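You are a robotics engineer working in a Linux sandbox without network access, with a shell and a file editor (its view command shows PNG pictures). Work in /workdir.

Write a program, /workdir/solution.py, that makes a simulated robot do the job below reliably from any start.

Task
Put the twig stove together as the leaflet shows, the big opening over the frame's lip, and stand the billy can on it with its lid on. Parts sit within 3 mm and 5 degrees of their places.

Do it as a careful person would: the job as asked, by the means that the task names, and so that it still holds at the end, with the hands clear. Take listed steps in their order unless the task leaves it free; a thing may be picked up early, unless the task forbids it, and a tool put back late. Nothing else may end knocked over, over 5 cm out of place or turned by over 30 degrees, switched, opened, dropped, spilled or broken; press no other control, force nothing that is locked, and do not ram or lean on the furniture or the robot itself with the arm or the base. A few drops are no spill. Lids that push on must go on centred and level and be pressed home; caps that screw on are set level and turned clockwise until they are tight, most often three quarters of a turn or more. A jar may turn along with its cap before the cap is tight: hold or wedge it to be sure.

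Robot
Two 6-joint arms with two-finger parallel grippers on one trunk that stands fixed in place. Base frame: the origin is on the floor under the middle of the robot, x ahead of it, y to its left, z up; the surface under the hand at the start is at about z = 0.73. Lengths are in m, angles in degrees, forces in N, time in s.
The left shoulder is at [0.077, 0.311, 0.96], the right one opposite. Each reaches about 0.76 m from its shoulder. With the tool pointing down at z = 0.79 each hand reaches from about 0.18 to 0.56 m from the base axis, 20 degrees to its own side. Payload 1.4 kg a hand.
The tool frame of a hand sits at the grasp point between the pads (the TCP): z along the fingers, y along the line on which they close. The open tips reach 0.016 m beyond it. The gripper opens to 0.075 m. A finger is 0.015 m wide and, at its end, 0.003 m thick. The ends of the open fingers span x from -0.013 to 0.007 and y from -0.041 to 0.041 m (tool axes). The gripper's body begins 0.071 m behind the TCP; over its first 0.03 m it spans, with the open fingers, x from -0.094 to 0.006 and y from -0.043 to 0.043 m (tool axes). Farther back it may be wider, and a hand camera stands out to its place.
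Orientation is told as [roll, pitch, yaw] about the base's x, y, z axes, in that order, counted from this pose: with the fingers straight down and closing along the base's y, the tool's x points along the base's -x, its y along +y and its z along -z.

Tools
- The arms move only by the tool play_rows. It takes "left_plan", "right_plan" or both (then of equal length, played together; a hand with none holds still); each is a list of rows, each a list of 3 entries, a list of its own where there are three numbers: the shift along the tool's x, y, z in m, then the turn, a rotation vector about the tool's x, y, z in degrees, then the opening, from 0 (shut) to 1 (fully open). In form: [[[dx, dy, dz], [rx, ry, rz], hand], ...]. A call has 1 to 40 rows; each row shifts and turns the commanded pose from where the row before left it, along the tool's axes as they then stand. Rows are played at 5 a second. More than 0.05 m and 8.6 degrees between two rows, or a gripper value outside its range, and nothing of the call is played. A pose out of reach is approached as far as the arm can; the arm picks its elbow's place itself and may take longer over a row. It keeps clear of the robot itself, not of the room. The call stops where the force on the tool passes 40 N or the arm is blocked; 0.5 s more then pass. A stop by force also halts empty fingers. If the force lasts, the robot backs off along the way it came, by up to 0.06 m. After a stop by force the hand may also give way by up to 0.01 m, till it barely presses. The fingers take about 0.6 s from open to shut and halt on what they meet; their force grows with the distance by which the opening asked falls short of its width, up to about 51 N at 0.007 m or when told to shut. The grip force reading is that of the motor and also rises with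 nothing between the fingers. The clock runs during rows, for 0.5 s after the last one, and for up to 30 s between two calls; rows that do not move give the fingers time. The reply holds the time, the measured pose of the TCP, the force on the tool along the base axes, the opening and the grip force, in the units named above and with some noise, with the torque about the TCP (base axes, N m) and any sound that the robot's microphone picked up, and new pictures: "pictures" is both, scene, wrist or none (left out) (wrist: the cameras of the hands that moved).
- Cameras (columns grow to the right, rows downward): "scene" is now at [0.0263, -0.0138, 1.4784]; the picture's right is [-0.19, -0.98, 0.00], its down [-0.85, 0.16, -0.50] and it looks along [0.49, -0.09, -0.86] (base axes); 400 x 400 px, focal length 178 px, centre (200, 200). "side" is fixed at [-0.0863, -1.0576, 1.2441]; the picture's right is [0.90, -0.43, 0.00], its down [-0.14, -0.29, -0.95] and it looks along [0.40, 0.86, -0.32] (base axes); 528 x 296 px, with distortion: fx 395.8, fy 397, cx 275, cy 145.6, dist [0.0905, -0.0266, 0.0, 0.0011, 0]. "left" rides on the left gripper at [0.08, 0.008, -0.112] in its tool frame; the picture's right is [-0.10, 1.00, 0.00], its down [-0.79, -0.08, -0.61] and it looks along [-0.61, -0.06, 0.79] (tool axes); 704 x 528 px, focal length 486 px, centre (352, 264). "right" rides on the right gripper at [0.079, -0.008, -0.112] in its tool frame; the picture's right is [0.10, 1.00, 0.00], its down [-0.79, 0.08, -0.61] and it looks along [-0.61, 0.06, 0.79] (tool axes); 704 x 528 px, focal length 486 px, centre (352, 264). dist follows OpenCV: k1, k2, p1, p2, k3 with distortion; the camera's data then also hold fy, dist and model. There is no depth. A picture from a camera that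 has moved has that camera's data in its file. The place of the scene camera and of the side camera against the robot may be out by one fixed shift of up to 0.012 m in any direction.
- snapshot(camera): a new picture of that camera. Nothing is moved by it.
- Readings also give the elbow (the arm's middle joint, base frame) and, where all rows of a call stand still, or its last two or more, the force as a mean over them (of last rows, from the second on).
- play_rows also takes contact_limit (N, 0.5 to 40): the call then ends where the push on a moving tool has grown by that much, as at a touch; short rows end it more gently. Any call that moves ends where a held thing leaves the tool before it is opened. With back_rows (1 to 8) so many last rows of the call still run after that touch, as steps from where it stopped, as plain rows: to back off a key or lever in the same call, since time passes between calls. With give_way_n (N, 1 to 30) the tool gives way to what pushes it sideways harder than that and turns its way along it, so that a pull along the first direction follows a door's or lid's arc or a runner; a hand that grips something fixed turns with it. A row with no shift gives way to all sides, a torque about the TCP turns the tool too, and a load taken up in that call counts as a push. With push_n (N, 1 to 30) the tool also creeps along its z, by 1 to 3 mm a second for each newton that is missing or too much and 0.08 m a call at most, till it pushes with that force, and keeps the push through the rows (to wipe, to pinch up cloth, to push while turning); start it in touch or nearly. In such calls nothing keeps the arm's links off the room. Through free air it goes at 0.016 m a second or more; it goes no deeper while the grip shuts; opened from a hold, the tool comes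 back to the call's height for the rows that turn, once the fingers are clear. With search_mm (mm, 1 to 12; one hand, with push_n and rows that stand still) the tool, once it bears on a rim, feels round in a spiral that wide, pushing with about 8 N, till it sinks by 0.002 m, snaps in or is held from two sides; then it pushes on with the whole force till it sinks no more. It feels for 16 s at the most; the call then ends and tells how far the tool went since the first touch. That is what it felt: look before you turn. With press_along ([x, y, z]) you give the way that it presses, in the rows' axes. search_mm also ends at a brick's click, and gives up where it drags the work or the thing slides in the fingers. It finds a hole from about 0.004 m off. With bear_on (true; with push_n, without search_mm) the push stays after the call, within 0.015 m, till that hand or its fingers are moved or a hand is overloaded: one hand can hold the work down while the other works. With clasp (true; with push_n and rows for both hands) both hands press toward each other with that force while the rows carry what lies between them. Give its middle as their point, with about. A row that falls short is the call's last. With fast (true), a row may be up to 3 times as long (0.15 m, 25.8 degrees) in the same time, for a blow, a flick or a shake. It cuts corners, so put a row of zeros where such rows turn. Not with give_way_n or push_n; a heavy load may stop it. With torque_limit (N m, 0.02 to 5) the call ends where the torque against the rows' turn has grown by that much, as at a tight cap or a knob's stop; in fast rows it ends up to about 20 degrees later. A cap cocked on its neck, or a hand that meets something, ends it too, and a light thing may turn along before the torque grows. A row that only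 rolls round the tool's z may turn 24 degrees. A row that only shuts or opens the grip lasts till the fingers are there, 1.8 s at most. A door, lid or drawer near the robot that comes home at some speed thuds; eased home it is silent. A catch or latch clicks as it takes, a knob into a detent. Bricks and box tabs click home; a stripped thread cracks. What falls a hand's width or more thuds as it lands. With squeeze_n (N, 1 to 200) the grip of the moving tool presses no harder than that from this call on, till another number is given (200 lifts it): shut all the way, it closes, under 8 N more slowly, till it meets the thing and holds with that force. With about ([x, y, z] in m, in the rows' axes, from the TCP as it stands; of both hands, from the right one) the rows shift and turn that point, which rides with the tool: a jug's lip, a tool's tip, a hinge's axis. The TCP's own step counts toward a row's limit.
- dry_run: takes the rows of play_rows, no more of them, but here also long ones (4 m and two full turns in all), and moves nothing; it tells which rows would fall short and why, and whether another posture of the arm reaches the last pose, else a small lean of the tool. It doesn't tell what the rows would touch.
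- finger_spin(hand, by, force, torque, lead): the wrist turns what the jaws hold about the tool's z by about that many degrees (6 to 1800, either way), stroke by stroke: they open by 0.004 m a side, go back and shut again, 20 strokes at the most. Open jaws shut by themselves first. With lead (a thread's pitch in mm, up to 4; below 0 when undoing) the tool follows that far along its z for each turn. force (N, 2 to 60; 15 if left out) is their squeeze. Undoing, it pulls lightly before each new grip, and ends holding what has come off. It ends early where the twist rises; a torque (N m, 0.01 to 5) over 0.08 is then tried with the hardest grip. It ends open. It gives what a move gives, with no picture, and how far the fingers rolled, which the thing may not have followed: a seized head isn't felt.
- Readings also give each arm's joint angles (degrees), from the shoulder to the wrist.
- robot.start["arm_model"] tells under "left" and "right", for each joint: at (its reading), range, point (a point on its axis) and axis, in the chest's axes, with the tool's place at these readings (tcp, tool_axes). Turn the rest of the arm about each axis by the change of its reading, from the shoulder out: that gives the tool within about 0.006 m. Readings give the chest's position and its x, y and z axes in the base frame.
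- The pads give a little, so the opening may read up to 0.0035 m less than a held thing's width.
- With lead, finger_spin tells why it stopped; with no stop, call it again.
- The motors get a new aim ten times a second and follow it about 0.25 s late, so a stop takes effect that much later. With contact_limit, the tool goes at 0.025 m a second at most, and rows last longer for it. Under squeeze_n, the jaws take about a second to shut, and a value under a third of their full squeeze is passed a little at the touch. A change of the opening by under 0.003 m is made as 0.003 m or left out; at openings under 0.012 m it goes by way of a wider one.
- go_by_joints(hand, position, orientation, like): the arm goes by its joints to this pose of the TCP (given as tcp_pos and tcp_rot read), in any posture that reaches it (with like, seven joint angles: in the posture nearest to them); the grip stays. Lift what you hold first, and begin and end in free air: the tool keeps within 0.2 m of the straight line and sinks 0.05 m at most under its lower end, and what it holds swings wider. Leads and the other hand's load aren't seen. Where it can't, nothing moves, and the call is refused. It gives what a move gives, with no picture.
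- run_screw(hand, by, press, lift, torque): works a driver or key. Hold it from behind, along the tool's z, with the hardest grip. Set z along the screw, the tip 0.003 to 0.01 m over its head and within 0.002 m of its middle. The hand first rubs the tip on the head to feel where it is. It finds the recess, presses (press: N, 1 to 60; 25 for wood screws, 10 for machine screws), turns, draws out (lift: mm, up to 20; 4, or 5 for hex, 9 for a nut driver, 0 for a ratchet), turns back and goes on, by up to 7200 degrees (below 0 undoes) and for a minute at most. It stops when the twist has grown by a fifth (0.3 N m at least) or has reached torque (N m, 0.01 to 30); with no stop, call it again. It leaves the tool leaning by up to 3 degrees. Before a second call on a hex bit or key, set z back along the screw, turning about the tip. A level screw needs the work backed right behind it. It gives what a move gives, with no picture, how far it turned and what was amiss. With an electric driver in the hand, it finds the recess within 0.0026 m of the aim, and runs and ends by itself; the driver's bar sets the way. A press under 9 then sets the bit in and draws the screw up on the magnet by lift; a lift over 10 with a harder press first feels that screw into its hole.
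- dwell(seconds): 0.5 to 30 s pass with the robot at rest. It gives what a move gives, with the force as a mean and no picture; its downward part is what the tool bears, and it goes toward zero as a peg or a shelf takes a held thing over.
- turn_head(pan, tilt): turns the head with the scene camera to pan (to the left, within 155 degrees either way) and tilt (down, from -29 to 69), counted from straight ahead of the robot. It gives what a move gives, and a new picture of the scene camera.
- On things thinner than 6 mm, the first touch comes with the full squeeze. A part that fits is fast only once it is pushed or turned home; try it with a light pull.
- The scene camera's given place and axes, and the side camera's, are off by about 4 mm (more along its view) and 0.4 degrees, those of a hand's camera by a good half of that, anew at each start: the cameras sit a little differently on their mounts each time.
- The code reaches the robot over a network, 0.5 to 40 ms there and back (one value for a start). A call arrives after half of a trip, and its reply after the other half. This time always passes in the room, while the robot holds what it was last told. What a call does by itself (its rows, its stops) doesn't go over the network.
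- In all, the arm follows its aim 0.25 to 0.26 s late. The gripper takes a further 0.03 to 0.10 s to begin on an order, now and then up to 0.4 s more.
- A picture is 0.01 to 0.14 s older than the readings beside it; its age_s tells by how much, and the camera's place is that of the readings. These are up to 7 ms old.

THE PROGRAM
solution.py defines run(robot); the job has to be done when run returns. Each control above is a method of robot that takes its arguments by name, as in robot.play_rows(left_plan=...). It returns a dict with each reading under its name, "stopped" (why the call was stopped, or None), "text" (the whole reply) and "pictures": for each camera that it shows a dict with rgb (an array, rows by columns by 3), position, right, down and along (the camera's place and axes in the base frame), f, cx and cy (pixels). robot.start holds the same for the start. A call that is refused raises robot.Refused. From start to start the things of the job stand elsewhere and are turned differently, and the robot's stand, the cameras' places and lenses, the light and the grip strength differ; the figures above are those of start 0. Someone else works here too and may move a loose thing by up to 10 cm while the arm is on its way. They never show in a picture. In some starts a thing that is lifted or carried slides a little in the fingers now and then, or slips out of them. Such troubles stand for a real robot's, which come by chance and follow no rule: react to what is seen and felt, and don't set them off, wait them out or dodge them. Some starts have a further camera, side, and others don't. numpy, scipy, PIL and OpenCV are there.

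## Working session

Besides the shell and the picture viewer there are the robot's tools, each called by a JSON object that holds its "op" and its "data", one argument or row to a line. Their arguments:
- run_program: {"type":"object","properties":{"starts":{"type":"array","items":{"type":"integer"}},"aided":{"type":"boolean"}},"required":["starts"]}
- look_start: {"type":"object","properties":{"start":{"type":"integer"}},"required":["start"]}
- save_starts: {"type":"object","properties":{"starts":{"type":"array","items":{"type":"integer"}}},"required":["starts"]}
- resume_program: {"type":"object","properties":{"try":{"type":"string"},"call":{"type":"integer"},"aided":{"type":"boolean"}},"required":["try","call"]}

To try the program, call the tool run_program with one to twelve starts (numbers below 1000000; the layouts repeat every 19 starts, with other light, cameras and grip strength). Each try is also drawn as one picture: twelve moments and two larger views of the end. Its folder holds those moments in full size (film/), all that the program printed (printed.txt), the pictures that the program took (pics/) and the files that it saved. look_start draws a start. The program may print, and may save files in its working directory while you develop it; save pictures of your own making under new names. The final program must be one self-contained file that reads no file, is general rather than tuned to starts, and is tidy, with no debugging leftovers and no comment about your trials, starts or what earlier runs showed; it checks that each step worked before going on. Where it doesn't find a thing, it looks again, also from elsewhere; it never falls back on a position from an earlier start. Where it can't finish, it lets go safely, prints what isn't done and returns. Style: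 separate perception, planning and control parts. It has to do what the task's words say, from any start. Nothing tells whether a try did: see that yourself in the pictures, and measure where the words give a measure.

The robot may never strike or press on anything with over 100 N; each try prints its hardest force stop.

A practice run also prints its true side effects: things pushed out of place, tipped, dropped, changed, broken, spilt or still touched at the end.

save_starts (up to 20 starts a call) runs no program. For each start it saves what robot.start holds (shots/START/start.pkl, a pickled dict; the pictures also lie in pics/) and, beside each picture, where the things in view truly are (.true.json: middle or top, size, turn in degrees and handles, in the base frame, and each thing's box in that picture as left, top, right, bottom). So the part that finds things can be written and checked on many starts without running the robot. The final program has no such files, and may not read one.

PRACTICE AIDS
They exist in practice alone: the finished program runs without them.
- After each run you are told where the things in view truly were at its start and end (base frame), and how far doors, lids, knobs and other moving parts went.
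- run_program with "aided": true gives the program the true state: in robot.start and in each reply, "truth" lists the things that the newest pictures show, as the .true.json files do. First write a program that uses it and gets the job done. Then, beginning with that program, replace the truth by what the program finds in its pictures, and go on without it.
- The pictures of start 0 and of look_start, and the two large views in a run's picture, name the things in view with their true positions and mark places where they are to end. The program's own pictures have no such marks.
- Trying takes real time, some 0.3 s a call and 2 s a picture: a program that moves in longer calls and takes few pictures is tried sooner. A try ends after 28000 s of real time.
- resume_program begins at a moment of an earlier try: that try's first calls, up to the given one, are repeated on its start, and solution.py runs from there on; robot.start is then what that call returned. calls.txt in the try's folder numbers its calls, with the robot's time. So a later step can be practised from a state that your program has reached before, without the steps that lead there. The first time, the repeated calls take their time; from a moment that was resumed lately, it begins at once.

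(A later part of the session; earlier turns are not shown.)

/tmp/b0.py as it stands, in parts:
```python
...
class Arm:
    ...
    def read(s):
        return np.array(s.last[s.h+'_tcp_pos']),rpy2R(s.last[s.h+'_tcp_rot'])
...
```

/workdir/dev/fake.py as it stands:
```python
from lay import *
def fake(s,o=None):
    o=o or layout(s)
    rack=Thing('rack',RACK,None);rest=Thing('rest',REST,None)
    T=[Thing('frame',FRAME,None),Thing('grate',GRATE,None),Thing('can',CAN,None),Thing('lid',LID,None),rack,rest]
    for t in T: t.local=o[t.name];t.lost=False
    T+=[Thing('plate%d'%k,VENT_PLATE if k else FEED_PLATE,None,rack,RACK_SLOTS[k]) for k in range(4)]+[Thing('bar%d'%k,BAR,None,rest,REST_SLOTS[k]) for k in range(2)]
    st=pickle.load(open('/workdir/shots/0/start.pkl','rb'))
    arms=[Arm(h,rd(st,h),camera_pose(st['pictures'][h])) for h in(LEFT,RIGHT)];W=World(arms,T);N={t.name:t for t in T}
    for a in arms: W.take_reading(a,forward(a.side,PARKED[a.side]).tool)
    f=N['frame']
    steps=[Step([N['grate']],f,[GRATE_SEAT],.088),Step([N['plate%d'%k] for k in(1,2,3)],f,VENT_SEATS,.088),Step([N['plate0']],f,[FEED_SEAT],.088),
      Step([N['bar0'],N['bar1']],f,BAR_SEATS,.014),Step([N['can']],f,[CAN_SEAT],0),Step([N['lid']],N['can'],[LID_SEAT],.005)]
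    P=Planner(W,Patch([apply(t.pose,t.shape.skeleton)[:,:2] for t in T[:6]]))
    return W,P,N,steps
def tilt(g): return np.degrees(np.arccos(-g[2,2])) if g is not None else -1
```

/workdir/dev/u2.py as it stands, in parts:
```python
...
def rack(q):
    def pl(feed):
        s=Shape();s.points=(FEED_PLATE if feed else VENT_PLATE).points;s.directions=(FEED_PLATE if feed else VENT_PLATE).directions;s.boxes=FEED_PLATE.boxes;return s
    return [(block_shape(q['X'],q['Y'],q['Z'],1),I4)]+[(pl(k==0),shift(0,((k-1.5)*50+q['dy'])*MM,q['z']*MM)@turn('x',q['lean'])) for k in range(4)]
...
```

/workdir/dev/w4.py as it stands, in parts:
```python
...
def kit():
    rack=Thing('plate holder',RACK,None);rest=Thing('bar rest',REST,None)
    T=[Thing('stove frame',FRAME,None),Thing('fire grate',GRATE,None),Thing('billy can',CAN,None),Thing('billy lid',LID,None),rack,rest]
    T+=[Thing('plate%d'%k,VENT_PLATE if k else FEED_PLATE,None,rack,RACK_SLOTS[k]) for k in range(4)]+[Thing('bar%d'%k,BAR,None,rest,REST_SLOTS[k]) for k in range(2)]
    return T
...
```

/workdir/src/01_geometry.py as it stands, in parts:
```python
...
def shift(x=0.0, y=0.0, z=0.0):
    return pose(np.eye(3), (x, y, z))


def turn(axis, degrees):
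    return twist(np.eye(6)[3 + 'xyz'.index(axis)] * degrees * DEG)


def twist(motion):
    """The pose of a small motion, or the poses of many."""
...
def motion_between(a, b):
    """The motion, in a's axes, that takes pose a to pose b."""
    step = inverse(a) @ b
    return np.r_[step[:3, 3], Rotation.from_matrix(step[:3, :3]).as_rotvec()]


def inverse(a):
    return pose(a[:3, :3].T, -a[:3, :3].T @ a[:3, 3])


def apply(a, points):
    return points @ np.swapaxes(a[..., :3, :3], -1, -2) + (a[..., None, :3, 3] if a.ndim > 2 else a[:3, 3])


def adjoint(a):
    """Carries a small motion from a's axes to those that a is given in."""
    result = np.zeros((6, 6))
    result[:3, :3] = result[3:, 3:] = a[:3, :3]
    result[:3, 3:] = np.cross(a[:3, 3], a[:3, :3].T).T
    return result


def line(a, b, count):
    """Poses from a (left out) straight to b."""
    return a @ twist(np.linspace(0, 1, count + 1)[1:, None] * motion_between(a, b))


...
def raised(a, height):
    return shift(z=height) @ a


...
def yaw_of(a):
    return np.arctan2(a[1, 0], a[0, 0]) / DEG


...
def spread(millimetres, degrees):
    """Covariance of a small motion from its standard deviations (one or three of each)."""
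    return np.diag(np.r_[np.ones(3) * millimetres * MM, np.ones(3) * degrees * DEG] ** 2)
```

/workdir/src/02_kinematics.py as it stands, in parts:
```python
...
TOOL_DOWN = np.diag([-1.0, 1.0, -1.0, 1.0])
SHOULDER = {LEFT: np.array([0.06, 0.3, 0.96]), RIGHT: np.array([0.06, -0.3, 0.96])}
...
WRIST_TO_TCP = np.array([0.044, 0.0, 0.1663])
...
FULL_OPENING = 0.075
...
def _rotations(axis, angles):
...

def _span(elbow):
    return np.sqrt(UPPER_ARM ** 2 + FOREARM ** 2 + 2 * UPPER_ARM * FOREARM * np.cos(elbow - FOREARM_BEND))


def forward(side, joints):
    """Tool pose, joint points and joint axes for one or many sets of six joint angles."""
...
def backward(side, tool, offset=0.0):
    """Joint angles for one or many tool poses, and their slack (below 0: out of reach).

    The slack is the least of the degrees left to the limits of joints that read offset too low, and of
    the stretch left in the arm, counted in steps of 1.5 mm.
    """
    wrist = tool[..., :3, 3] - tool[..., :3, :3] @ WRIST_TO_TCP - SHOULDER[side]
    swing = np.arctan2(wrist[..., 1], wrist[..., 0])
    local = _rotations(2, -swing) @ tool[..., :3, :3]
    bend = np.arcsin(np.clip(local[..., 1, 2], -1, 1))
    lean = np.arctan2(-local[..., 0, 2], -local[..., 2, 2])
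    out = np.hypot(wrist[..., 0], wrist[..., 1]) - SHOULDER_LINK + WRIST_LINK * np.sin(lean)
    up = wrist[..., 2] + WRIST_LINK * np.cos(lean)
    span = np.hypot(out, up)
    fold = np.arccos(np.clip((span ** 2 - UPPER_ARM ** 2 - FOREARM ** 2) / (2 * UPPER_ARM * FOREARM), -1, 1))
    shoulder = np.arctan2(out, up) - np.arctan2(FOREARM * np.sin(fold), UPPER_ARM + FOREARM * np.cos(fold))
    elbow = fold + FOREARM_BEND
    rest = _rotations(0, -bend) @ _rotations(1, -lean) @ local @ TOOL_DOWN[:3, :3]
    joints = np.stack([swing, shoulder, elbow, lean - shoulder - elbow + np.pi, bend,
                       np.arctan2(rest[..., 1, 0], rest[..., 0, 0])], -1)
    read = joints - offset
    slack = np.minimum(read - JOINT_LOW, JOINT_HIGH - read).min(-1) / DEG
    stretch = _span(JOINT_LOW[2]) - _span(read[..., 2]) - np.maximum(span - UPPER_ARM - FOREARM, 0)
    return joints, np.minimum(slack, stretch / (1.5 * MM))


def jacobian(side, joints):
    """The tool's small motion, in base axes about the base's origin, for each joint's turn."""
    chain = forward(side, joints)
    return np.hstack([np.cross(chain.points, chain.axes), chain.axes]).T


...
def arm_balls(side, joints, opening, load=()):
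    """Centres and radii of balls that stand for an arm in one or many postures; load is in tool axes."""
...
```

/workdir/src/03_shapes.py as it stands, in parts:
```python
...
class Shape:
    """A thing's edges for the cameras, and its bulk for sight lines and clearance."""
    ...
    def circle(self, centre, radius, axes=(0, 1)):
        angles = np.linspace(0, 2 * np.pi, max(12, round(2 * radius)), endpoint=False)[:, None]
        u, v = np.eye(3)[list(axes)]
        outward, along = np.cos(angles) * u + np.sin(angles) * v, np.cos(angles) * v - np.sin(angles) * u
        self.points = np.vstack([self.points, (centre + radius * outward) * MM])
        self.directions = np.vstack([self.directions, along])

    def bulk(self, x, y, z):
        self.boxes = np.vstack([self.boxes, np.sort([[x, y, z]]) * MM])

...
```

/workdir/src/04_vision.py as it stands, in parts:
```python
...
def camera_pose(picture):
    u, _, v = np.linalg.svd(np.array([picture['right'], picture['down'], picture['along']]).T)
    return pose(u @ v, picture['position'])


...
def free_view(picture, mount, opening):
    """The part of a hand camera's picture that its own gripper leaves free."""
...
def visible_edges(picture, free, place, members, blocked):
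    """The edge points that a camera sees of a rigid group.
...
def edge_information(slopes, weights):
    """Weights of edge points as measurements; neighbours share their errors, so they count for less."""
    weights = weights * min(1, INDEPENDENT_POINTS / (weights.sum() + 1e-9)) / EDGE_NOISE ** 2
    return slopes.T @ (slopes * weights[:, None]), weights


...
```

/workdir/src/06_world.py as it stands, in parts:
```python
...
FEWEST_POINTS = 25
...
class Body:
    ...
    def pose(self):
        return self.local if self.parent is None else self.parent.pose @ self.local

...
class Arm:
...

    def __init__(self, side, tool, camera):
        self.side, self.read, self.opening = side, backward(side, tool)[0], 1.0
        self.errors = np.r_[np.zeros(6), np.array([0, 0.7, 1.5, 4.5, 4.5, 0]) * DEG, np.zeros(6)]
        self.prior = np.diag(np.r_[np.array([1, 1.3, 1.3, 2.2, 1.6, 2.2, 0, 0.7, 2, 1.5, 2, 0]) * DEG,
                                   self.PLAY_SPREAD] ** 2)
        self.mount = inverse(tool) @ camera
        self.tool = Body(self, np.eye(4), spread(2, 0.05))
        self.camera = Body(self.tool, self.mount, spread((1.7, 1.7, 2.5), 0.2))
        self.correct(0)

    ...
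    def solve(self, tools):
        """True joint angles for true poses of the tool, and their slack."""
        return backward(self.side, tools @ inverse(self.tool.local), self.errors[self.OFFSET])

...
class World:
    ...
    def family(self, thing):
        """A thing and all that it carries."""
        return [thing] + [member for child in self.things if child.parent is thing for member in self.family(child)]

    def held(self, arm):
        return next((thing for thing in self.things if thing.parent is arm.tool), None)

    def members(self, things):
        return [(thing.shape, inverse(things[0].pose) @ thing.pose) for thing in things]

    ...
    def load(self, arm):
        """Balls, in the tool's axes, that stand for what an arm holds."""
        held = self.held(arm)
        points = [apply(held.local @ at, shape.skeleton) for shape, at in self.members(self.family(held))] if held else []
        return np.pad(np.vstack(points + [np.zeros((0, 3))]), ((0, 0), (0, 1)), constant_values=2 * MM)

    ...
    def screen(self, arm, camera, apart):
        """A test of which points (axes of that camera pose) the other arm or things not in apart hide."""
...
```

```bash
cd /workdir; python3 - <<'E'
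p='src/02_kinematics.py';s=open(p).read()
i=s.index("    wrist = tool[..., :3, 3] - tool");j=s.index("    out = np.hypot(wrist")
s=s[:i]+'''    wrist = tool[..., :3, 3] - tool[..., :3, :3] @ WRIST_TO_TCP - SHOULDER[side]
    swing = np.arctan2(wrist[..., 1], wrist[..., 0])
    (xx, xy), (zx, zy) = (_turned(tool[..., 0, k], tool[..., 1, k], -swing) for k in (0, 2))
    bend, lean = np.arcsin(np.clip(zy, -1, 1)), np.arctan2(-zx, -tool[..., 2, 2])
    xz, xx = _turned(tool[..., 2, 0], xx, -lean)
    roll = np.arctan2(-_turned(xy, xz, -bend)[0], -xx)
'''+s[j:]
i=s.index("    rest = _rotations(0, -bend)");j=s.index("    read = joints - offset")
s=s[:i]+'''    joints = np.stack([swing, shoulder, elbow, lean - shoulder - elbow + np.pi, bend, roll], -1)
'''+s[j:]
s=s.replace('''def _span(elbow):''','''def _turned(x, y, angle):
    cos, sin = np.cos(angle), np.sin(angle)
    return cos * x - sin * y, sin * x + cos * y


def _span(elbow):''')
open(p,'w').write(s)

p='src/06_world.py';s=open(p).read()
s=s.replace('''    def __init__(self, side, tool, camera):
        self.side, self.read, self.opening = side, backward(side, tool)[0], 1.0
''','''    def __init__(self, side, tool, picture):
        self.side, self.read, self.opening, self.lens = side, backward(side, tool)[0], 1.0, picture
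''').replace("self.mount = inverse(tool) @ camera\n","self.mount = inverse(tool) @ camera_pose(picture)\n")
open(p,'w').write(s)
E
sed -i "s/camera_pose(st\['pictures'\]\[h\])/st['pictures'][h]/" dev/fake.py dev/w4.py dev/w5.py
cat > src/07_plan.py <<'E'


# ======================================================================================================
# Planning: clearance and routes
# ======================================================================================================

ROUTE_MARGIN = 22 * MM
FAR_ENOUGH = 50 * MM
KIT_HEIGHT = 0.11
NEIGHBOUR_GAP = 0.165
PARKED = {side: backward(side, shift(0.27, y, 1.0) @ TOOL_DOWN)[0] for side, y in ((LEFT, 0.42), (RIGHT, -0.42))}


class Patch:
    """The kit's own part of the bench. Beside and behind it stand other people's things and the leaflet."""

    def __init__(self, footprints, bare_to=0.0):
        points, middles = np.vstack(footprints), [(f[:, 1].min() + f[:, 1].max()) / 2 for f in footprints]
        self.sides, self.low, self.high = ConvexHull(points).equations, points.min(0), points.max(0)
        left, right = max(max(middles) + NEIGHBOUR_GAP, bare_to) / MM, (min(middles) - NEIGHBOUR_GAP) / MM
        bench, back, wide = BENCH_Z / MM, self.high[0] / MM + 15, (-2000, 2000)
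        self.surroundings = room = Shape()
        room.bulk(wide, wide, (0, bench))
        room.bulk((200, 2000), (left, 2000), (0, bench + 30))
        room.bulk((470, 2000), (left, 2000), (0, bench + 195))
        room.bulk((200, 2000), (right, -2000), (0, bench + 195))
        for height in range(0, 400, 50):
            room.bulk((back + 0.35 * height, 2000), wide, (0, bench + height + 50))
        room.bulk((-2000, 140), wide, (0, 900))                                        # the robot's stand
        room.bulk((-2000, 70), (-90, 90), (0, 2000))                                   # and its neck

    def overhang(self, points):
        """How far points lie outside the patch."""
        return (points[..., :2] @ self.sides[:, :2].T + self.sides[:, 2]).max(-1)


def distance_to(solids, points):
    """Distance of points from solids, which are (shape, pose), as far as it matters."""
    result = np.full(points.shape[:-1], 2.2 * FAR_ENOUGH)
    for shape, place in solids:
        local = apply(inverse(place), points.reshape(-1, 3)).reshape(points.shape)
        near = np.maximum(shape.points.min(0) - local, local - shape.points.max(0)).max(-1) < result
        result[near] = np.minimum(result[near], shape.distance(local[near]))
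    return result


def solids_of(scene, but=()):
    return [(thing.shape, place) for thing, place in scene.items() if thing not in but]


class Space:
    """The room that one arm has among solids, at one opening of its fingers and with one load."""

    def __init__(self, patch, arm, solids, opening, load=(), other_arm=None, floor=BENCH_Z):
        self.patch, self.arm, self.solids, self.opening = patch, arm, solids, opening
        self.load, self.other_arm, self.floor = load, other_arm, floor

    def clearance(self, joints):
        centres, radii = arm_balls(self.arm.side, joints, self.opening, self.load)
        distance = np.minimum(distance_to(self.solids, centres), self.patch.surroundings.distance(centres))
        distance = np.minimum(distance, centres[..., 2] - self.floor)
        if self.other_arm:
            between = cdist(centres.reshape(-1, 3), self.other_arm[0]) - self.other_arm[1] - 15 * MM
            distance = np.minimum(distance, between.min(1).reshape(distance.shape))
        return np.minimum((distance - radii).min(-1), FAR_ENOUGH)


def joint_line(side, a, b, step):
    """Postures from a (left out) to b, the hand moving by about step between them."""
    ends = forward(side, np.array([a, b])).tool[:, :3, 3]
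    count = int(np.ceil((np.linalg.norm(ends[1] - ends[0]) + 0.2 * abs(b - a).max()) / step))
    return np.linspace(a, b, max(count, 1) + 1)[1:]


def plan_route(space, goal, random):
    """Corner postures of a short clear way to goal, or None: a lazily checked random roadmap."""
    arm, ends = space.arm, np.array([space.arm.joints, goal])
    tools, end_clearance = forward(arm.side, ends).tool, space.clearance(ends)

    def clear(joints):
        away = cdist(forward(arm.side, joints).tool[:, :3, 3], tools[:, :3, 3])
        return space.clearance(joints) > np.minimum((end_clearance - 2 * MM + 0.15 * away).min(1), ROUTE_MARGIN)

    if clear(joint_line(arm.side, *ends, 8 * MM)).all():
        return [goal]
    rises = [raised(tool, height) for tool in tools for height in (0.02, 0.05, 0.09, 0.13, 0.18)]
    scattered = tools[np.arange(200) % 2] @ twist(random.normal(size=(200, 6)) * np.repeat([0, 10 * DEG], 3))
    scattered[:, :3, 3] += random.normal(size=(200, 3)) * (0.05, 0.07, 0.05) + (-0.03, 0, 0.07)
    joints, slack = arm.solve(np.vstack([rises, scattered]))
    nodes = np.vstack([joints[slack > 2], PARKED[arm.side]])
    nodes = np.vstack([ends, nodes[clear(nodes)]])
    tips = forward(arm.side, nodes).tool[:, :3, 3]
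    cost, checked = cdist(tips, tips) + 0.15 * cdist(nodes, nodes) + 0.02, set()
    for _ in range(1000):
        towards_goal, way = dijkstra(cost, indices=1, return_predecessors=True)[1], [0]
        if towards_goal[0] < 0:
            break
        while way[-1] != 1:
            way.append(towards_goal[way[-1]])
        for a, b in zip(way, way[1:]):
            if (a, b) not in checked and not clear(joint_line(arm.side, nodes[a], nodes[b], 8 * MM)).all():
                cost[a, b] = cost[b, a] = 0
                break
            checked.add((a, b))
        else:
            return nodes[way[1:]]
    return None


# ======================================================================================================
# Planning: grips, and which arm takes which part to which seat
# ======================================================================================================

Grips = namedtuple('Grips', 'tools tilts opening rise')
Step = namedtuple('Step', 'parts base seats depth')      # depth: how far a part slides in to reach its seat
Move = namedtuple('Move', 'merit arm part grip seat')

PAD_MIDDLE = 7 * MM
HOVER = 12 * MM
AMPLE, GOOD, USABLE = 16, 7, 1.5                         # merits: a move's least slack, or clearance in 1/4 mm


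def grips(anchors, opening, rise, tilts=(-8, 0, 10, 20, 28, 36, 43, 50, 56)):
    """Tool poses in a thing's axes that pinch it across y at each anchor, from either end, at each tilt."""
    cases = list(itertools.product(anchors, (0, 180), tilts))
    tools = [anchor @ turn('z', flip) @ turn('y', -tilt) @ TOOL_DOWN @ shift(z=-PAD_MIDDLE)
             for anchor, flip, tilt in cases]
    return Grips(np.array(tools), np.array([abs(tilt) for *_, tilt in cases]), opening * MM / FULL_OPENING, rise * MM)


PLATE_GRIPS = grips([shift(x * MM, 0, 87 * MM) for x in (-20, 0, 20)], opening=24, rise=34)
GRIPS = {
    FEED_PLATE: PLATE_GRIPS,
    VENT_PLATE: PLATE_GRIPS,
    GRATE: grips([shift(z=32 * MM) @ turn('z', 90)], opening=28, rise=30),
    BAR: grips([shift(z=22 * MM)], opening=22, rise=26),
    CAN: grips([turn('z', a) @ shift(0, 42.5 * MM, 57 * MM) for a in range(0, 360, 20)], opening=28, rise=34),
    LID: grips([shift(z=24 * MM) @ turn('z', a) for a in range(0, 180, 20)], opening=44, rise=30),
    FRAME: grips([turn('z', a) @ shift(52 * MM, 52 * MM, 58 * MM) @ turn('z', b)
                  for a in range(0, 360, 90) for b in (0, 90)], opening=40, rise=66),
}


def equal_turns(shape, any_turn=False):
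    """The turns about its own axis in which a part may take its seat."""
    every = 20 if any_turn or not shape.symmetry else 360 // shape.symmetry
    return np.array([turn('z', angle) for angle in range(0, 360, every)])


def lift_out(part, scene):
    """How far a part has to rise to be clear of what it stands in or on."""
    heights = np.arange(26, 130, 4) * MM
    points = apply(scene[part], part.shape.skeleton) + heights[:, None, None] * (0, 0, 1)
    below = [(part.parent.shape, scene[part.parent])] if part.parent in scene else []
    return heights[np.argmax(distance_to(below, points).min(1) > HOVER)]


def merits(arm, tools, heights, space=None):
    """The merit of each tool pose with the vertical way over it: reach, and clearance if a space is given."""
    joints, slack = arm.solve(tools[..., None, :, :] + [shift(z=height) - np.eye(4) for height in heights])
    merit = np.minimum(slack.min(-1), AMPLE)
    within = merit > 0
    if space and within.any():
        merit[within] = np.minimum(merit[within], 4 * space.clearance(joints[within]).min(-1) / MM)
    return merit


class MovePlanner:
    """Rates the ways in which the arms can take parts to their seats in a scene, real or imagined."""

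    def __init__(self, world, patch):
        self.world, self.patch = world, patch

    def picks(self, arm, part, scene):
        """The grips in which an arm can take up a part, or the one in which it holds it, and their merits."""
        if part.parent is arm.tool:
            return inverse(part.local)[None], np.array([AMPLE])
        if part not in scene:
            return np.zeros((0, 4, 4)), np.zeros(0)
        options = GRIPS[part.shape]
        heights = np.linspace(0, max(options.rise, lift_out(part, scene)), 3)
        space = Space(self.patch, arm, solids_of(scene), options.opening)
        merit = merits(arm, scene[part] @ options.tools, heights, space)
        merit = np.minimum(merit, AMPLE - 0.002 * options.tilts ** 2)
        return options.tools[merit > 0], merit[merit > 0]

    def moves(self, step, scene, any_turn=False):
        """The best way to share out a step's parts among its seats, as a list of moves."""
        table = {}
        for part in step.parts:
            picks = {arm: self.picks(arm, part, scene) for arm in self.world.arms}
            for k in range(len(step.seats)):
                table[part, k] = max((self._move(arm, part, picks[arm], step, k, scene, any_turn) for arm in picks),
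                                     key=lambda move: move.merit)
        choices = [[table[pair] for pair in zip(step.parts, order)]
                   for order in itertools.permutations(range(len(step.seats)))]
        return max(choices, key=lambda moves: min(m.merit for m in moves) + 0.1 * sum(m.merit for m in moves))

    def _move(self, arm, part, picks, step, k, scene, any_turn):
        (tools, picking), base = picks, scene[step.base]
        if not len(tools):
            return Move(-100, arm, part, None, step.seats[k])
        seats = step.seats[k] @ equal_turns(part.shape, any_turn and part.shape is CAN)
        placing = (base @ seats[:, None] @ tools).reshape(-1, 4, 4)
        heights = np.linspace(0, step.depth + HOVER, 4)
        reach = np.minimum(merits(arm, placing, heights), np.tile(picking, len(seats)))
        best = np.argsort(-reach)[:40]
        beside = [(part.shape, base @ seat) for seat in step.seats[:k] + step.seats[k + 1:]]
        space = Space(self.patch, arm, solids_of(scene, [part]) + beside, GRIPS[part.shape].opening)
        merit = np.minimum(reach[best], merits(arm, placing[best], heights, space))
        turned, grip = divmod(best[merit.argmax()], len(tools))
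        return Move(merit.max(), arm, part, tools[grip], seats[turned])

    def rehearse(self, steps, scene, enough=0.0):
        """The least merit of all moves of these steps; the count ends once it is under enough."""
        scene, least = dict(scene), AMPLE
        for step in steps:
            for move in self.moves(step, scene, any_turn=True):
                scene[move.part], least = scene[step.base] @ move.seat, min(least, move.merit)
            if least < enough:
                break
        return least

    def reach(self, step, scene, bases):
        """By reach alone, a step's merit for each of many places of its base."""
        table = np.full((len(step.parts), len(step.seats), len(bases)), -1.0)
        for arm in self.world.arms:
            picks = [self.picks(arm, part, scene) for part in step.parts]
            tools = np.vstack([tools for tools, _ in picks])
            if not len(tools):
                continue
            tools, index = np.unique(tools, axis=0, return_inverse=True)
            shares = np.split(index.ravel(), np.cumsum([len(picking) for _, picking in picks]))
            for (k, seat), turned in itertools.product(enumerate(step.seats), equal_turns(step.parts[0].shape)):
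                near = np.linalg.norm((bases @ seat)[:, :2, 3] - SHOULDER[arm.side][:2], axis=1) < 0.68
                placing = merits(arm, bases[near, None] @ (seat @ turned @ tools), [step.depth + HOVER])
                for row, share, (_, picking) in zip(table[:, k], shares, picks):
                    row[near] = np.maximum(row[near], np.minimum(placing[:, share], picking).max(1, initial=-1))
        return np.max([table[range(len(order)), order].min(0)
                       for order in itertools.permutations(range(len(step.seats)))], 0)


# ======================================================================================================
# Planning: shifting things on the bench, so that the arms reach them
# ======================================================================================================

Stroke = namedtuple('Stroke', 'merit arm thing handle grip goal lift')

BENCH_MARGIN = 7 * MM
CARRY_HEIGHT = 85 * MM
HOLDER_LEEWAY, HOLDER_TURN = 38 * MM, 20


class BenchPlanner(MovePlanner):
    """Finds better places for the frame, the holders and the can, and the strokes that take them there."""

    def imagined(self, thing, place, scene):
        """The scene with a thing, and all that it carries, at another place."""
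        change = place @ inverse(scene[thing])
        return {**scene, **{member: change @ scene[member] for member in self.world.family(thing)}}

    def room_for(self, thing, places, scene):
        """Clearance of a thing at these places from the other things and from the patch's rim."""
        group = self.world.family(thing)
        points = np.vstack([apply(at, shape.skeleton) for shape, at in self.world.members(group)])
        low = points[points[:, 2] < 40 * MM]
        points = apply(places, low[ConvexHull(low[:, :2], qhull_options='QJ').vertices] if len(places) > 999 else points)
        rim = 22 * MM - self.patch.overhang(points)
        return np.minimum(distance_to(solids_of(scene, group), points), rim).min(-1)

    def stroke(self, thing, goal, scene):
        """The best way for a free hand to slide a thing to goal, or else to carry it there, or None."""
        group = self.world.family(thing)
        path = np.vstack([[scene[thing]], line(scene[thing], goal, 8)])
        room = self.room_for(thing, path, scene)
        slides = room.min() > min(BENCH_MARGIN - 2 * MM, room[0] - MM)
        if not slides:
            path = raised(path, CARRY_HEIGHT)
            if len(group) > 1 or self.room_for(thing, raised(path, -0.4 * CARRY_HEIGHT), scene).min() < BENCH_MARGIN:
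                return None
        handles = [member for member in group if member.shape in GRIPS
                   and (member is thing or thing.shape is REST or member.shape in (FEED_PLATE, VENT_PLATE))]
        found = []
        for arm, handle in itertools.product(self.world.arms, handles):
            tools, merit = self.picks(arm, handle, scene)
            if self.world.held(arm) or not len(tools):
                continue
            options, grip = GRIPS[handle.shape], inverse(scene[thing]) @ scene[handle] @ tools
            on_the_way = Space(self.patch, arm, solids_of(scene, group), options.opening)
            merit = np.minimum(merit, merits(arm, path[:, None] @ grip, [0], on_the_way).min(0))
            merit = np.minimum(merit, merits(arm, goal @ grip, [0, options.rise / 2, options.rise], on_the_way))
            found.append(Stroke(merit.max() - 3 * (handle is not thing), arm, thing, handle, tools[merit.argmax()],
                                goal, 0.0 if slides else CARRY_HEIGHT))
        return max((stroke for stroke in found if stroke.merit > USABLE), key=lambda s: s.merit, default=None)

    def _nearby(self, thing, centre, reach, turns, spacing, scene):
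        """Free places for a thing around centre, with their distances and turns from where it is."""
        offsets = np.arange(-(reach // spacing), reach // spacing + 1) * spacing
        x, y, yaw = (axis.ravel() for axis in np.meshgrid(offsets, offsets, turns))
        x, y, yaw = np.array([x + centre[0, 3], y + centre[1, 3], yaw + yaw_of(centre)])[:, np.hypot(x, y) <= reach]
        places = twist(np.column_stack([x, y, 0 * x + BENCH_Z, 0 * x, 0 * x, yaw * DEG]))
        places = places[self.patch.overhang(places[:, :3, 3]) < 0]
        places = places[self.room_for(thing, places, scene) > BENCH_MARGIN]
        steps = inverse(scene[thing]) @ places
        return places, np.hypot(steps[:, 0, 3], steps[:, 1, 3]), abs(np.arctan2(steps[:, 1, 0], steps[:, 0, 0])) / DEG

    def site_stroke(self, frame, steps, scene):
        """The merit of the best site for the frame and the stroke that leads there, or part of the way."""
        places, distance, turned = self._nearby(frame, scene[frame], 0.3, np.arange(-180, 180, 10), 12 * MM, scene)
        cost, merit = 20 * distance + 0.03 * turned, np.full(len(places), float(AMPLE))
        for step in steps:
            if step.base is frame and step.parts[0].shape is not CAN:
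                merit = np.minimum(merit, self.reach(step, scene, places))
                places, cost, merit = places[merit > USABLE], cost[merit > USABLE], merit[merit > USABLE]
        best = (-100, -100, None)
        for k in np.argsort(cost - merit)[:80]:
            if merit[k] - cost[k] < best[0] + 0.5:
                break
            exact = self.rehearse(steps, self.imagined(frame, places[k], scene), max(USABLE, best[0] + cost[k]))
            if exact > max(USABLE, best[0] + cost[k]):
                stroke, extra = self.stroke(frame, places[k], scene), 0
                if not stroke and self.room_for(frame, line(scene[frame], places[k], 12), scene).min() > BENCH_MARGIN:
                    stroke, extra = self.stroke(frame, line(scene[frame], places[k], 2)[0], scene), 2
                if stroke:
                    best = max(best, (exact - cost[k] - extra - 4 * (stroke.lift > 0), exact, stroke), key=lambda b: b[0])
        return best[1:]

    def holder_stroke(self, holder, home, worth, scene):
        """The stroke that takes a holder to the place of most worth within its leeway from home, or None."""
        turns = np.linspace(-HOLDER_TURN, HOLDER_TURN, 5)
        places, distance, turned = self._nearby(holder, home, HOLDER_LEEWAY, turns, HOLDER_LEEWAY / 3.01, scene)
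        gains = [worth(self.imagined(holder, place, scene)) - worth(scene) for place in places]
        gains = gains - 20 * distance - 0.04 * turned
        strokes = (self.stroke(holder, places[k], scene) for k in np.argsort(-gains)[:25] if gains[k] > 1)
        return next(filter(None, strokes), None)

    def turning_stroke(self, step, scene):
        """The stroke that turns a step's part on the spot so that it can take its seat, or None."""
        part = step.parts[0]
        for angle in sorted(range(-150, 151, 30), key=abs):
            place = scene[part] @ turn('z', angle)
            if self.moves(step, self.imagined(part, place, scene))[0].merit > GOOD:
                stroke = self.stroke(part, place, scene)
                if stroke:
                    return stroke
        return None


# ======================================================================================================
# Planning: where a hand camera should look from
# ======================================================================================================

def live_space(world, patch, arm, opening=None):
    """The room that an arm has now. While a thing is lost, that is only what lies above the kit."""
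    other = world.other(arm)
    floor = BENCH_Z + KIT_HEIGHT * any(thing.lost for thing in world.things)
    return Space(patch, arm, solids_of(world.scene()), arm.opening if opening is None else opening, world.load(arm),
                 arm_balls(other.side, other.joints, other.opening, world.load(other)), floor)


class ViewPlanner:
    """Draws camera poses that an arm can take around a point, and rates what they would show."""

    def __init__(self, world, space, random):
        self.world, self.space, self.arm, self.random = world, space, space.arm, random

    def _poses(self, middle, distances, elevations, avoid):
        count = 5000
        azimuth, roll = self.random.uniform(-np.pi, np.pi, (2, count))
        angles = np.column_stack([azimuth, np.pi / 2 + self.random.uniform(*elevations, count) * DEG, roll])
        cameras = np.tile(np.eye(4), (count, 1, 1))
        cameras[:, :3, :3] = Rotation.from_euler('ZYZ', angles).as_matrix()
        cameras[:, :3, 3] = middle - cameras[:, :3, 2] * self.random.uniform(*distances, (count, 1))
        cameras = cameras @ turn('x', -9)
        joints, slack = self.arm.solve(cameras @ inverse(self.arm.camera.local))
        keep = slack > 8
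        for place in avoid:
            keep &= np.linalg.norm(cameras[:, :3, 3] - place, axis=1) > 0.08
        cameras, joints = cameras[keep][:400], joints[keep][:400]
        keep = self.space.clearance(joints) > 30 * MM if len(joints) else []
        return list(zip(cameras[keep], joints[keep]))[:50]

    def _edges(self, arm, camera, group, members, place):
        free = free_view(arm.lens, arm.mount, arm.opening)
        return visible_edges(arm.lens, free, inverse(camera) @ place, members, self.world.screen(arm, camera, group))

    def _best(self, poses, worth):
        worths = [worth(camera) - 0.02 * abs(joints - self.arm.joints).max() for camera, joints in poses]
        return (max(worths), poses[np.argmax(worths)][1]) if poses else (-np.inf, None)

    def whole(self, thing, avoid):
        """Worth and posture of the view that best shows all of a thing, however it is turned."""
        group, halo = self.world.family(thing), Shape()
        points = np.vstack([apply(at, shape.skeleton) for shape, at in self.world.members(group)])
        radius, height = np.hypot(*points[:, :2].T).max(), points[:, 2].max()
        halo.circle((0, 0, 0), radius / MM)
        halo.circle((0, 0, height / MM), 0.7 * radius / MM)
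        middle = apply(thing.pose, np.array([0, 0, height / 3]))

        def worth(camera):
            shown = len(self._edges(self.arm, camera, group, [(halo, np.eye(4))], thing.pose).points)
            return shown / len(halo.points) - np.linalg.norm(camera[:3, 3] - middle)

        return self._best(self._poses(middle, (0.17 + radius, 0.27 + radius), (32, 75), avoid), worth)

    def fitting(self, part, base, avoid):
        """Worth and posture of the view that best adds to the other hand's in telling a part against its base."""
        other, lever = self.world.other(self.arm), np.diag(np.repeat([1, 0.06 ** 2], 3))

        def information(arm, camera, thing):
            slopes = self._edges(arm, camera, [thing], [(thing.shape, np.eye(4))], thing.pose).slopes
            return edge_information(slopes, np.full(len(slopes), 0.15 * (len(slopes) > 2 * FEWEST_POINTS)))[0]

        known = {thing: np.linalg.inv(spread(2, 2)) + 0.3 * information(other, other.camera.pose, thing)
                 for thing in (part, base)}

        def worth(camera):
            errors = [np.linalg.inv(known[thing] + information(self.arm, camera, thing)) for thing in known]
            return -np.sqrt(np.trace(sum(errors) @ lever)) / MM

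        middle = part.pose[:3, 3] * (1, 1, 0) + (0, 0, (3 * part.pose[2, 3] + base.pose[2, 3]) / 4)
        return self._best(self._poses(middle, (0.22, 0.36), (15, 60), avoid), worth)
E
cat > dev/w6.py <<'E'
from fake import *
for s in map(int,sys.argv[1:]):
    W,P,N,steps=fake(s);f=N['frame'];t0=time.time();rack=N['rack']
    def worth(sc): return min(max([0,*P.picks(W.arms[0],p,sc)[1]]) for p in W.family(rack)[3:])
    o=f'{s} pick {worth(W.scene()):.0f} '
    if worth(W.scene())<12:
        k=P.holder_stroke(rack,rack.pose,worth,W.scene())
        if k: o+='rack %s %.0f by %s %s m%.0f'%((k.goal-rack.pose)[:2,3]/MM,yaw_of(inverse(rack.pose)@k.goal),k.arm.side,k.handle.name,k.merit);rack.local=k.goal;o+=f' -> {worth(W.scene()):.0f}'
    t1=time.time();now=P.rehearse(steps,W.scene());o+=' now %.0f'%now
    m,k=P.site_stroke(f,steps,W.scene());t2=time.time()
    if k:
        p=k.goal;o+=' site %.0f: %.3f %.3f d %.0f rot %.0f lift %.2f %s m%.0f/%.0f'%(m,p[0,3],p[1,3],np.linalg.norm((p-f.pose)[:2,3])*1000,yaw_of(inverse(f.pose)@p),k.lift,k.arm.side,k.merit,tilt(k.grip))
        sc=P.imagined(f,p,W.scene());o+='\n     '
        for st in steps:
            for m in P.moves(st,sc): sc[m.part]=sc[st.base]@m.seat;o+=f' {m.part.name[0]}{m.arm.side[0].upper()}{m.merit:.0f}/{tilt(m.grip):.0f}'
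    print(o,' %.0fs %.0fs'%(t1-t0,t2-t1),flush=True)
E
cd dev; sed -i "s/P=Planner(W,Patch(\[apply(t.pose,t.shape.skeleton)\[:,:2\] for t in T\[:6\]\]))/P=BenchPlanner(W,Patch([apply(t.pose,t.shape.skeleton)[:,:2] for t in T[:6]],min(t['centre'][1] for t in kin.things(s)['flower head'])-.04))/" fake.py
python3 - <<'E'
from lib import *
q=np.random.default_rng(0).uniform(-1,1,(1000,6))*.6+[0,.5,1.3,0,0,0]
print(abs(backward(LEFT,forward(LEFT,q).tool)[0]-q).max())
J=jacobian(LEFT,q[0]);T=forward(LEFT,q[0]).tool
print(abs(np.array([adjoint(T)@motion_between(T,forward(LEFT,q[0]+1e-6*e).tool)/1e-6 for e in np.eye(6)]).T-J).max())
E
export OMP_NUM_THREADS=1 OPENBLAS_NUM_THREADS=1; (timeout 550 python3 w6.py 0 1 2 3 4 5 6 7 8 9 > /tmp/o1 2>&1 & timeout 550 python3 w6.py 15 16 10 11 12 13 14 17 18 > /tmp/o2 2>&1; wait); cat /tmp/o1 /tmp/o2
```

```text
3.885780586188048e-15
3.240333183995858e-07
0 pick 15  now 2 site 13: 0.464 0.005 d 103 rot -10 lift 0.00 left m15/20
      gL15/20 pL13/36 pL13/36 pL15/20 pL15/20 bL15/20 bL14/28 cR15/20 lR14/28  0s 8s
1 pick 16  now -28 site 13: 0.535 -0.036 d 84 rot 40 lift 0.00 right m14/28
      gR14/28 pR13/28 pR13/36 pL13/36 pR14/28 bR14/28 bL13/36 cR-14/0 lR13/36  0s 8s
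2 pick 0 rack [-12.6246 -25.2492] 20 by left plate0 m13 -> 14 now -29 site 14: 0.464 0.036 d 156 rot 0 lift 0.00 left m14/28
      gL15/20 pL14/28 pL14/28 pL14/28 pL16/10 bL16/10 bL15/20 cR2/0 lR14/28  2s 6s
3 pick 16  now -9 site 12: 0.521 0.088 d 24 rot 10 lift 0.00 left m16/0
      gL15/20 pL13/36 pL12/43 pL15/20 pL15/20 bL15/20 bL14/28 cR-80/10 lR12/43  0s 7s
4 pick 0 rack [-25.2492 -25.2492] 10 by left plate0 m13 -> 15 now 12 site 13: 0.487 0.099 d 12 rot -0 lift 0.00 left m16/0
      gL16/10 pL16/10 pL16/10 pL13/36 pL13/36 bL15/20 bL16/10 cR13/36 lL14/28  3s 9s
5 pick 0 rack [-25.2492 -25.2492] 20 by left plate0 m13 -> 14 now -81 site 12: 0.516 0.047 d 107 rot -20 lift 0.00 right m15/20
      gL14/28 pL15/20 pL12/43 pL14/28 pL13/36 bL14/28 bL15/20 cR-41/8 lR12/43  2s 8s
6 pick 0 rack [-12.6246 -12.6246] -10 by left plate0 m13 -> 12 now -3 site 12: 0.550 -0.062 d 12 rot 30 lift 0.00 right m15/20
      gR14/28 pR12/43 pL12/43 pR12/43 pL13/36 bL12/43 bL12/43 cR14/28 lR13/36  1s 5s
7 pick 13  now -31 site 13: 0.454 0.025 d 91 rot -30 lift 0.00 left m15/20
      gR14/28 pL14/28 pL16/10 pL13/36 pL16/10 bL16/10 bL15/20 cR15/20 lR14/28  0s 6s
8 pick 16  now 10 site 13: 0.487 0.112 d 24 rot 30 lift 0.00 left m16/0
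      gL16/10 pL14/28 pL15/20 pL16/10 pL16/10 bL16/10 bL15/10 cR-27/0 lL13/36  0s 11s
9 pick 16  now 8 site 15: 0.409 0.009 d 109 rot -0 lift 0.00 left m16/10
      gR16/10 pL15/20 pL15/20 pL16/10 pL16/10 bL16/10 bL16/10 cR15/20 lR15/20  0s 7s
15 pick 16  now -7 site 12: 0.417 -0.106 d 254 rot 70 lift 0.09 right m13/36
      gR16/10 pL12/43 pL15/20 pL14/28 pR12/43 bR16/10 bL14/28 cR13/36 lR16/10  0s 35s
16 pick 1 rack [-12.6246 -25.2492] 10 by left plate0 m13 -> 16 now -22 site 11: 0.486 -0.052 d 231 rot 90 lift 0.09 right m11/50
      gR15/20 pL11/50 pL14/28 pL14/28 pL11/50 bR15/20 bL14/28 cR-66/43 lR14/28  3s 11s
10 pick 16  now -2 site 11: 0.538 -0.023 d 38 rot 0 lift 0.00 left m15/20
      gL11/36 pL12/43 pL12/43 pL13/36 pR14/28 bR14/28 bR13/36 cR14/28 lR13/36  0s 9s
11 pick 11 rack [-12.6246   0.    ] 0 by left plate0 m13 -> 16 now 7 site 13: 0.490 -0.038 d 24 rot 20 lift 0.00 right m16/0
      gR15/20 pR13/36 pL13/36 pL13/36 pL14/28 bL14/28 bL14/28 cR15/20 lR14/28  6s 7s
12 pick 15  now -24 site 14: 0.441 0.003 d 129 rot -10 lift 0.00 right m15/20
      gL15/20 pL14/28 pL14/28 pL15/20 pL16/10 bL16/10 bL15/20 cR15/20 lR15/20  0s 5s
13 pick 16  now 9 site 13: 0.537 -0.084 d 0 rot -20 lift 0.00 right m16/10
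      gR14/28 pR13/36 pR13/36 pL13/36 pR13/36 bR15/20 bR14/28 cR11/36 lR14/28  0s 5s
14 pick 7 rack [-25.2492 -12.6246] 10 by left plate0 m13 -> 15 now 5 site 13: 0.493 0.035 d 76 rot 10 lift 0.00 right m16/10
      gR14/28 pL13/36 pL13/36 pL15/20 pL15/20 bL15/20 bL14/28 cR14/28 lR13/36  3s 6s
17 pick 16  now -3 site 13: 0.477 -0.021 d 43 rot -10 lift 0.00 right m16/0
      gR15/20 pR13/36 pL13/36 pL14/28 pL15/20 bL15/20 bR15/20 cR15/20 lR14/28  0s 6s
18 pick 12  now -15 site 8: 0.515 0.093 d 68 rot 30 lift 0.00 left m15/20
      gL15/20 pL14/28 pL15/20 pL8/8 pL10/56 bL13/36 bL15/20 cR12/43 lL12/43  0s 9s
```

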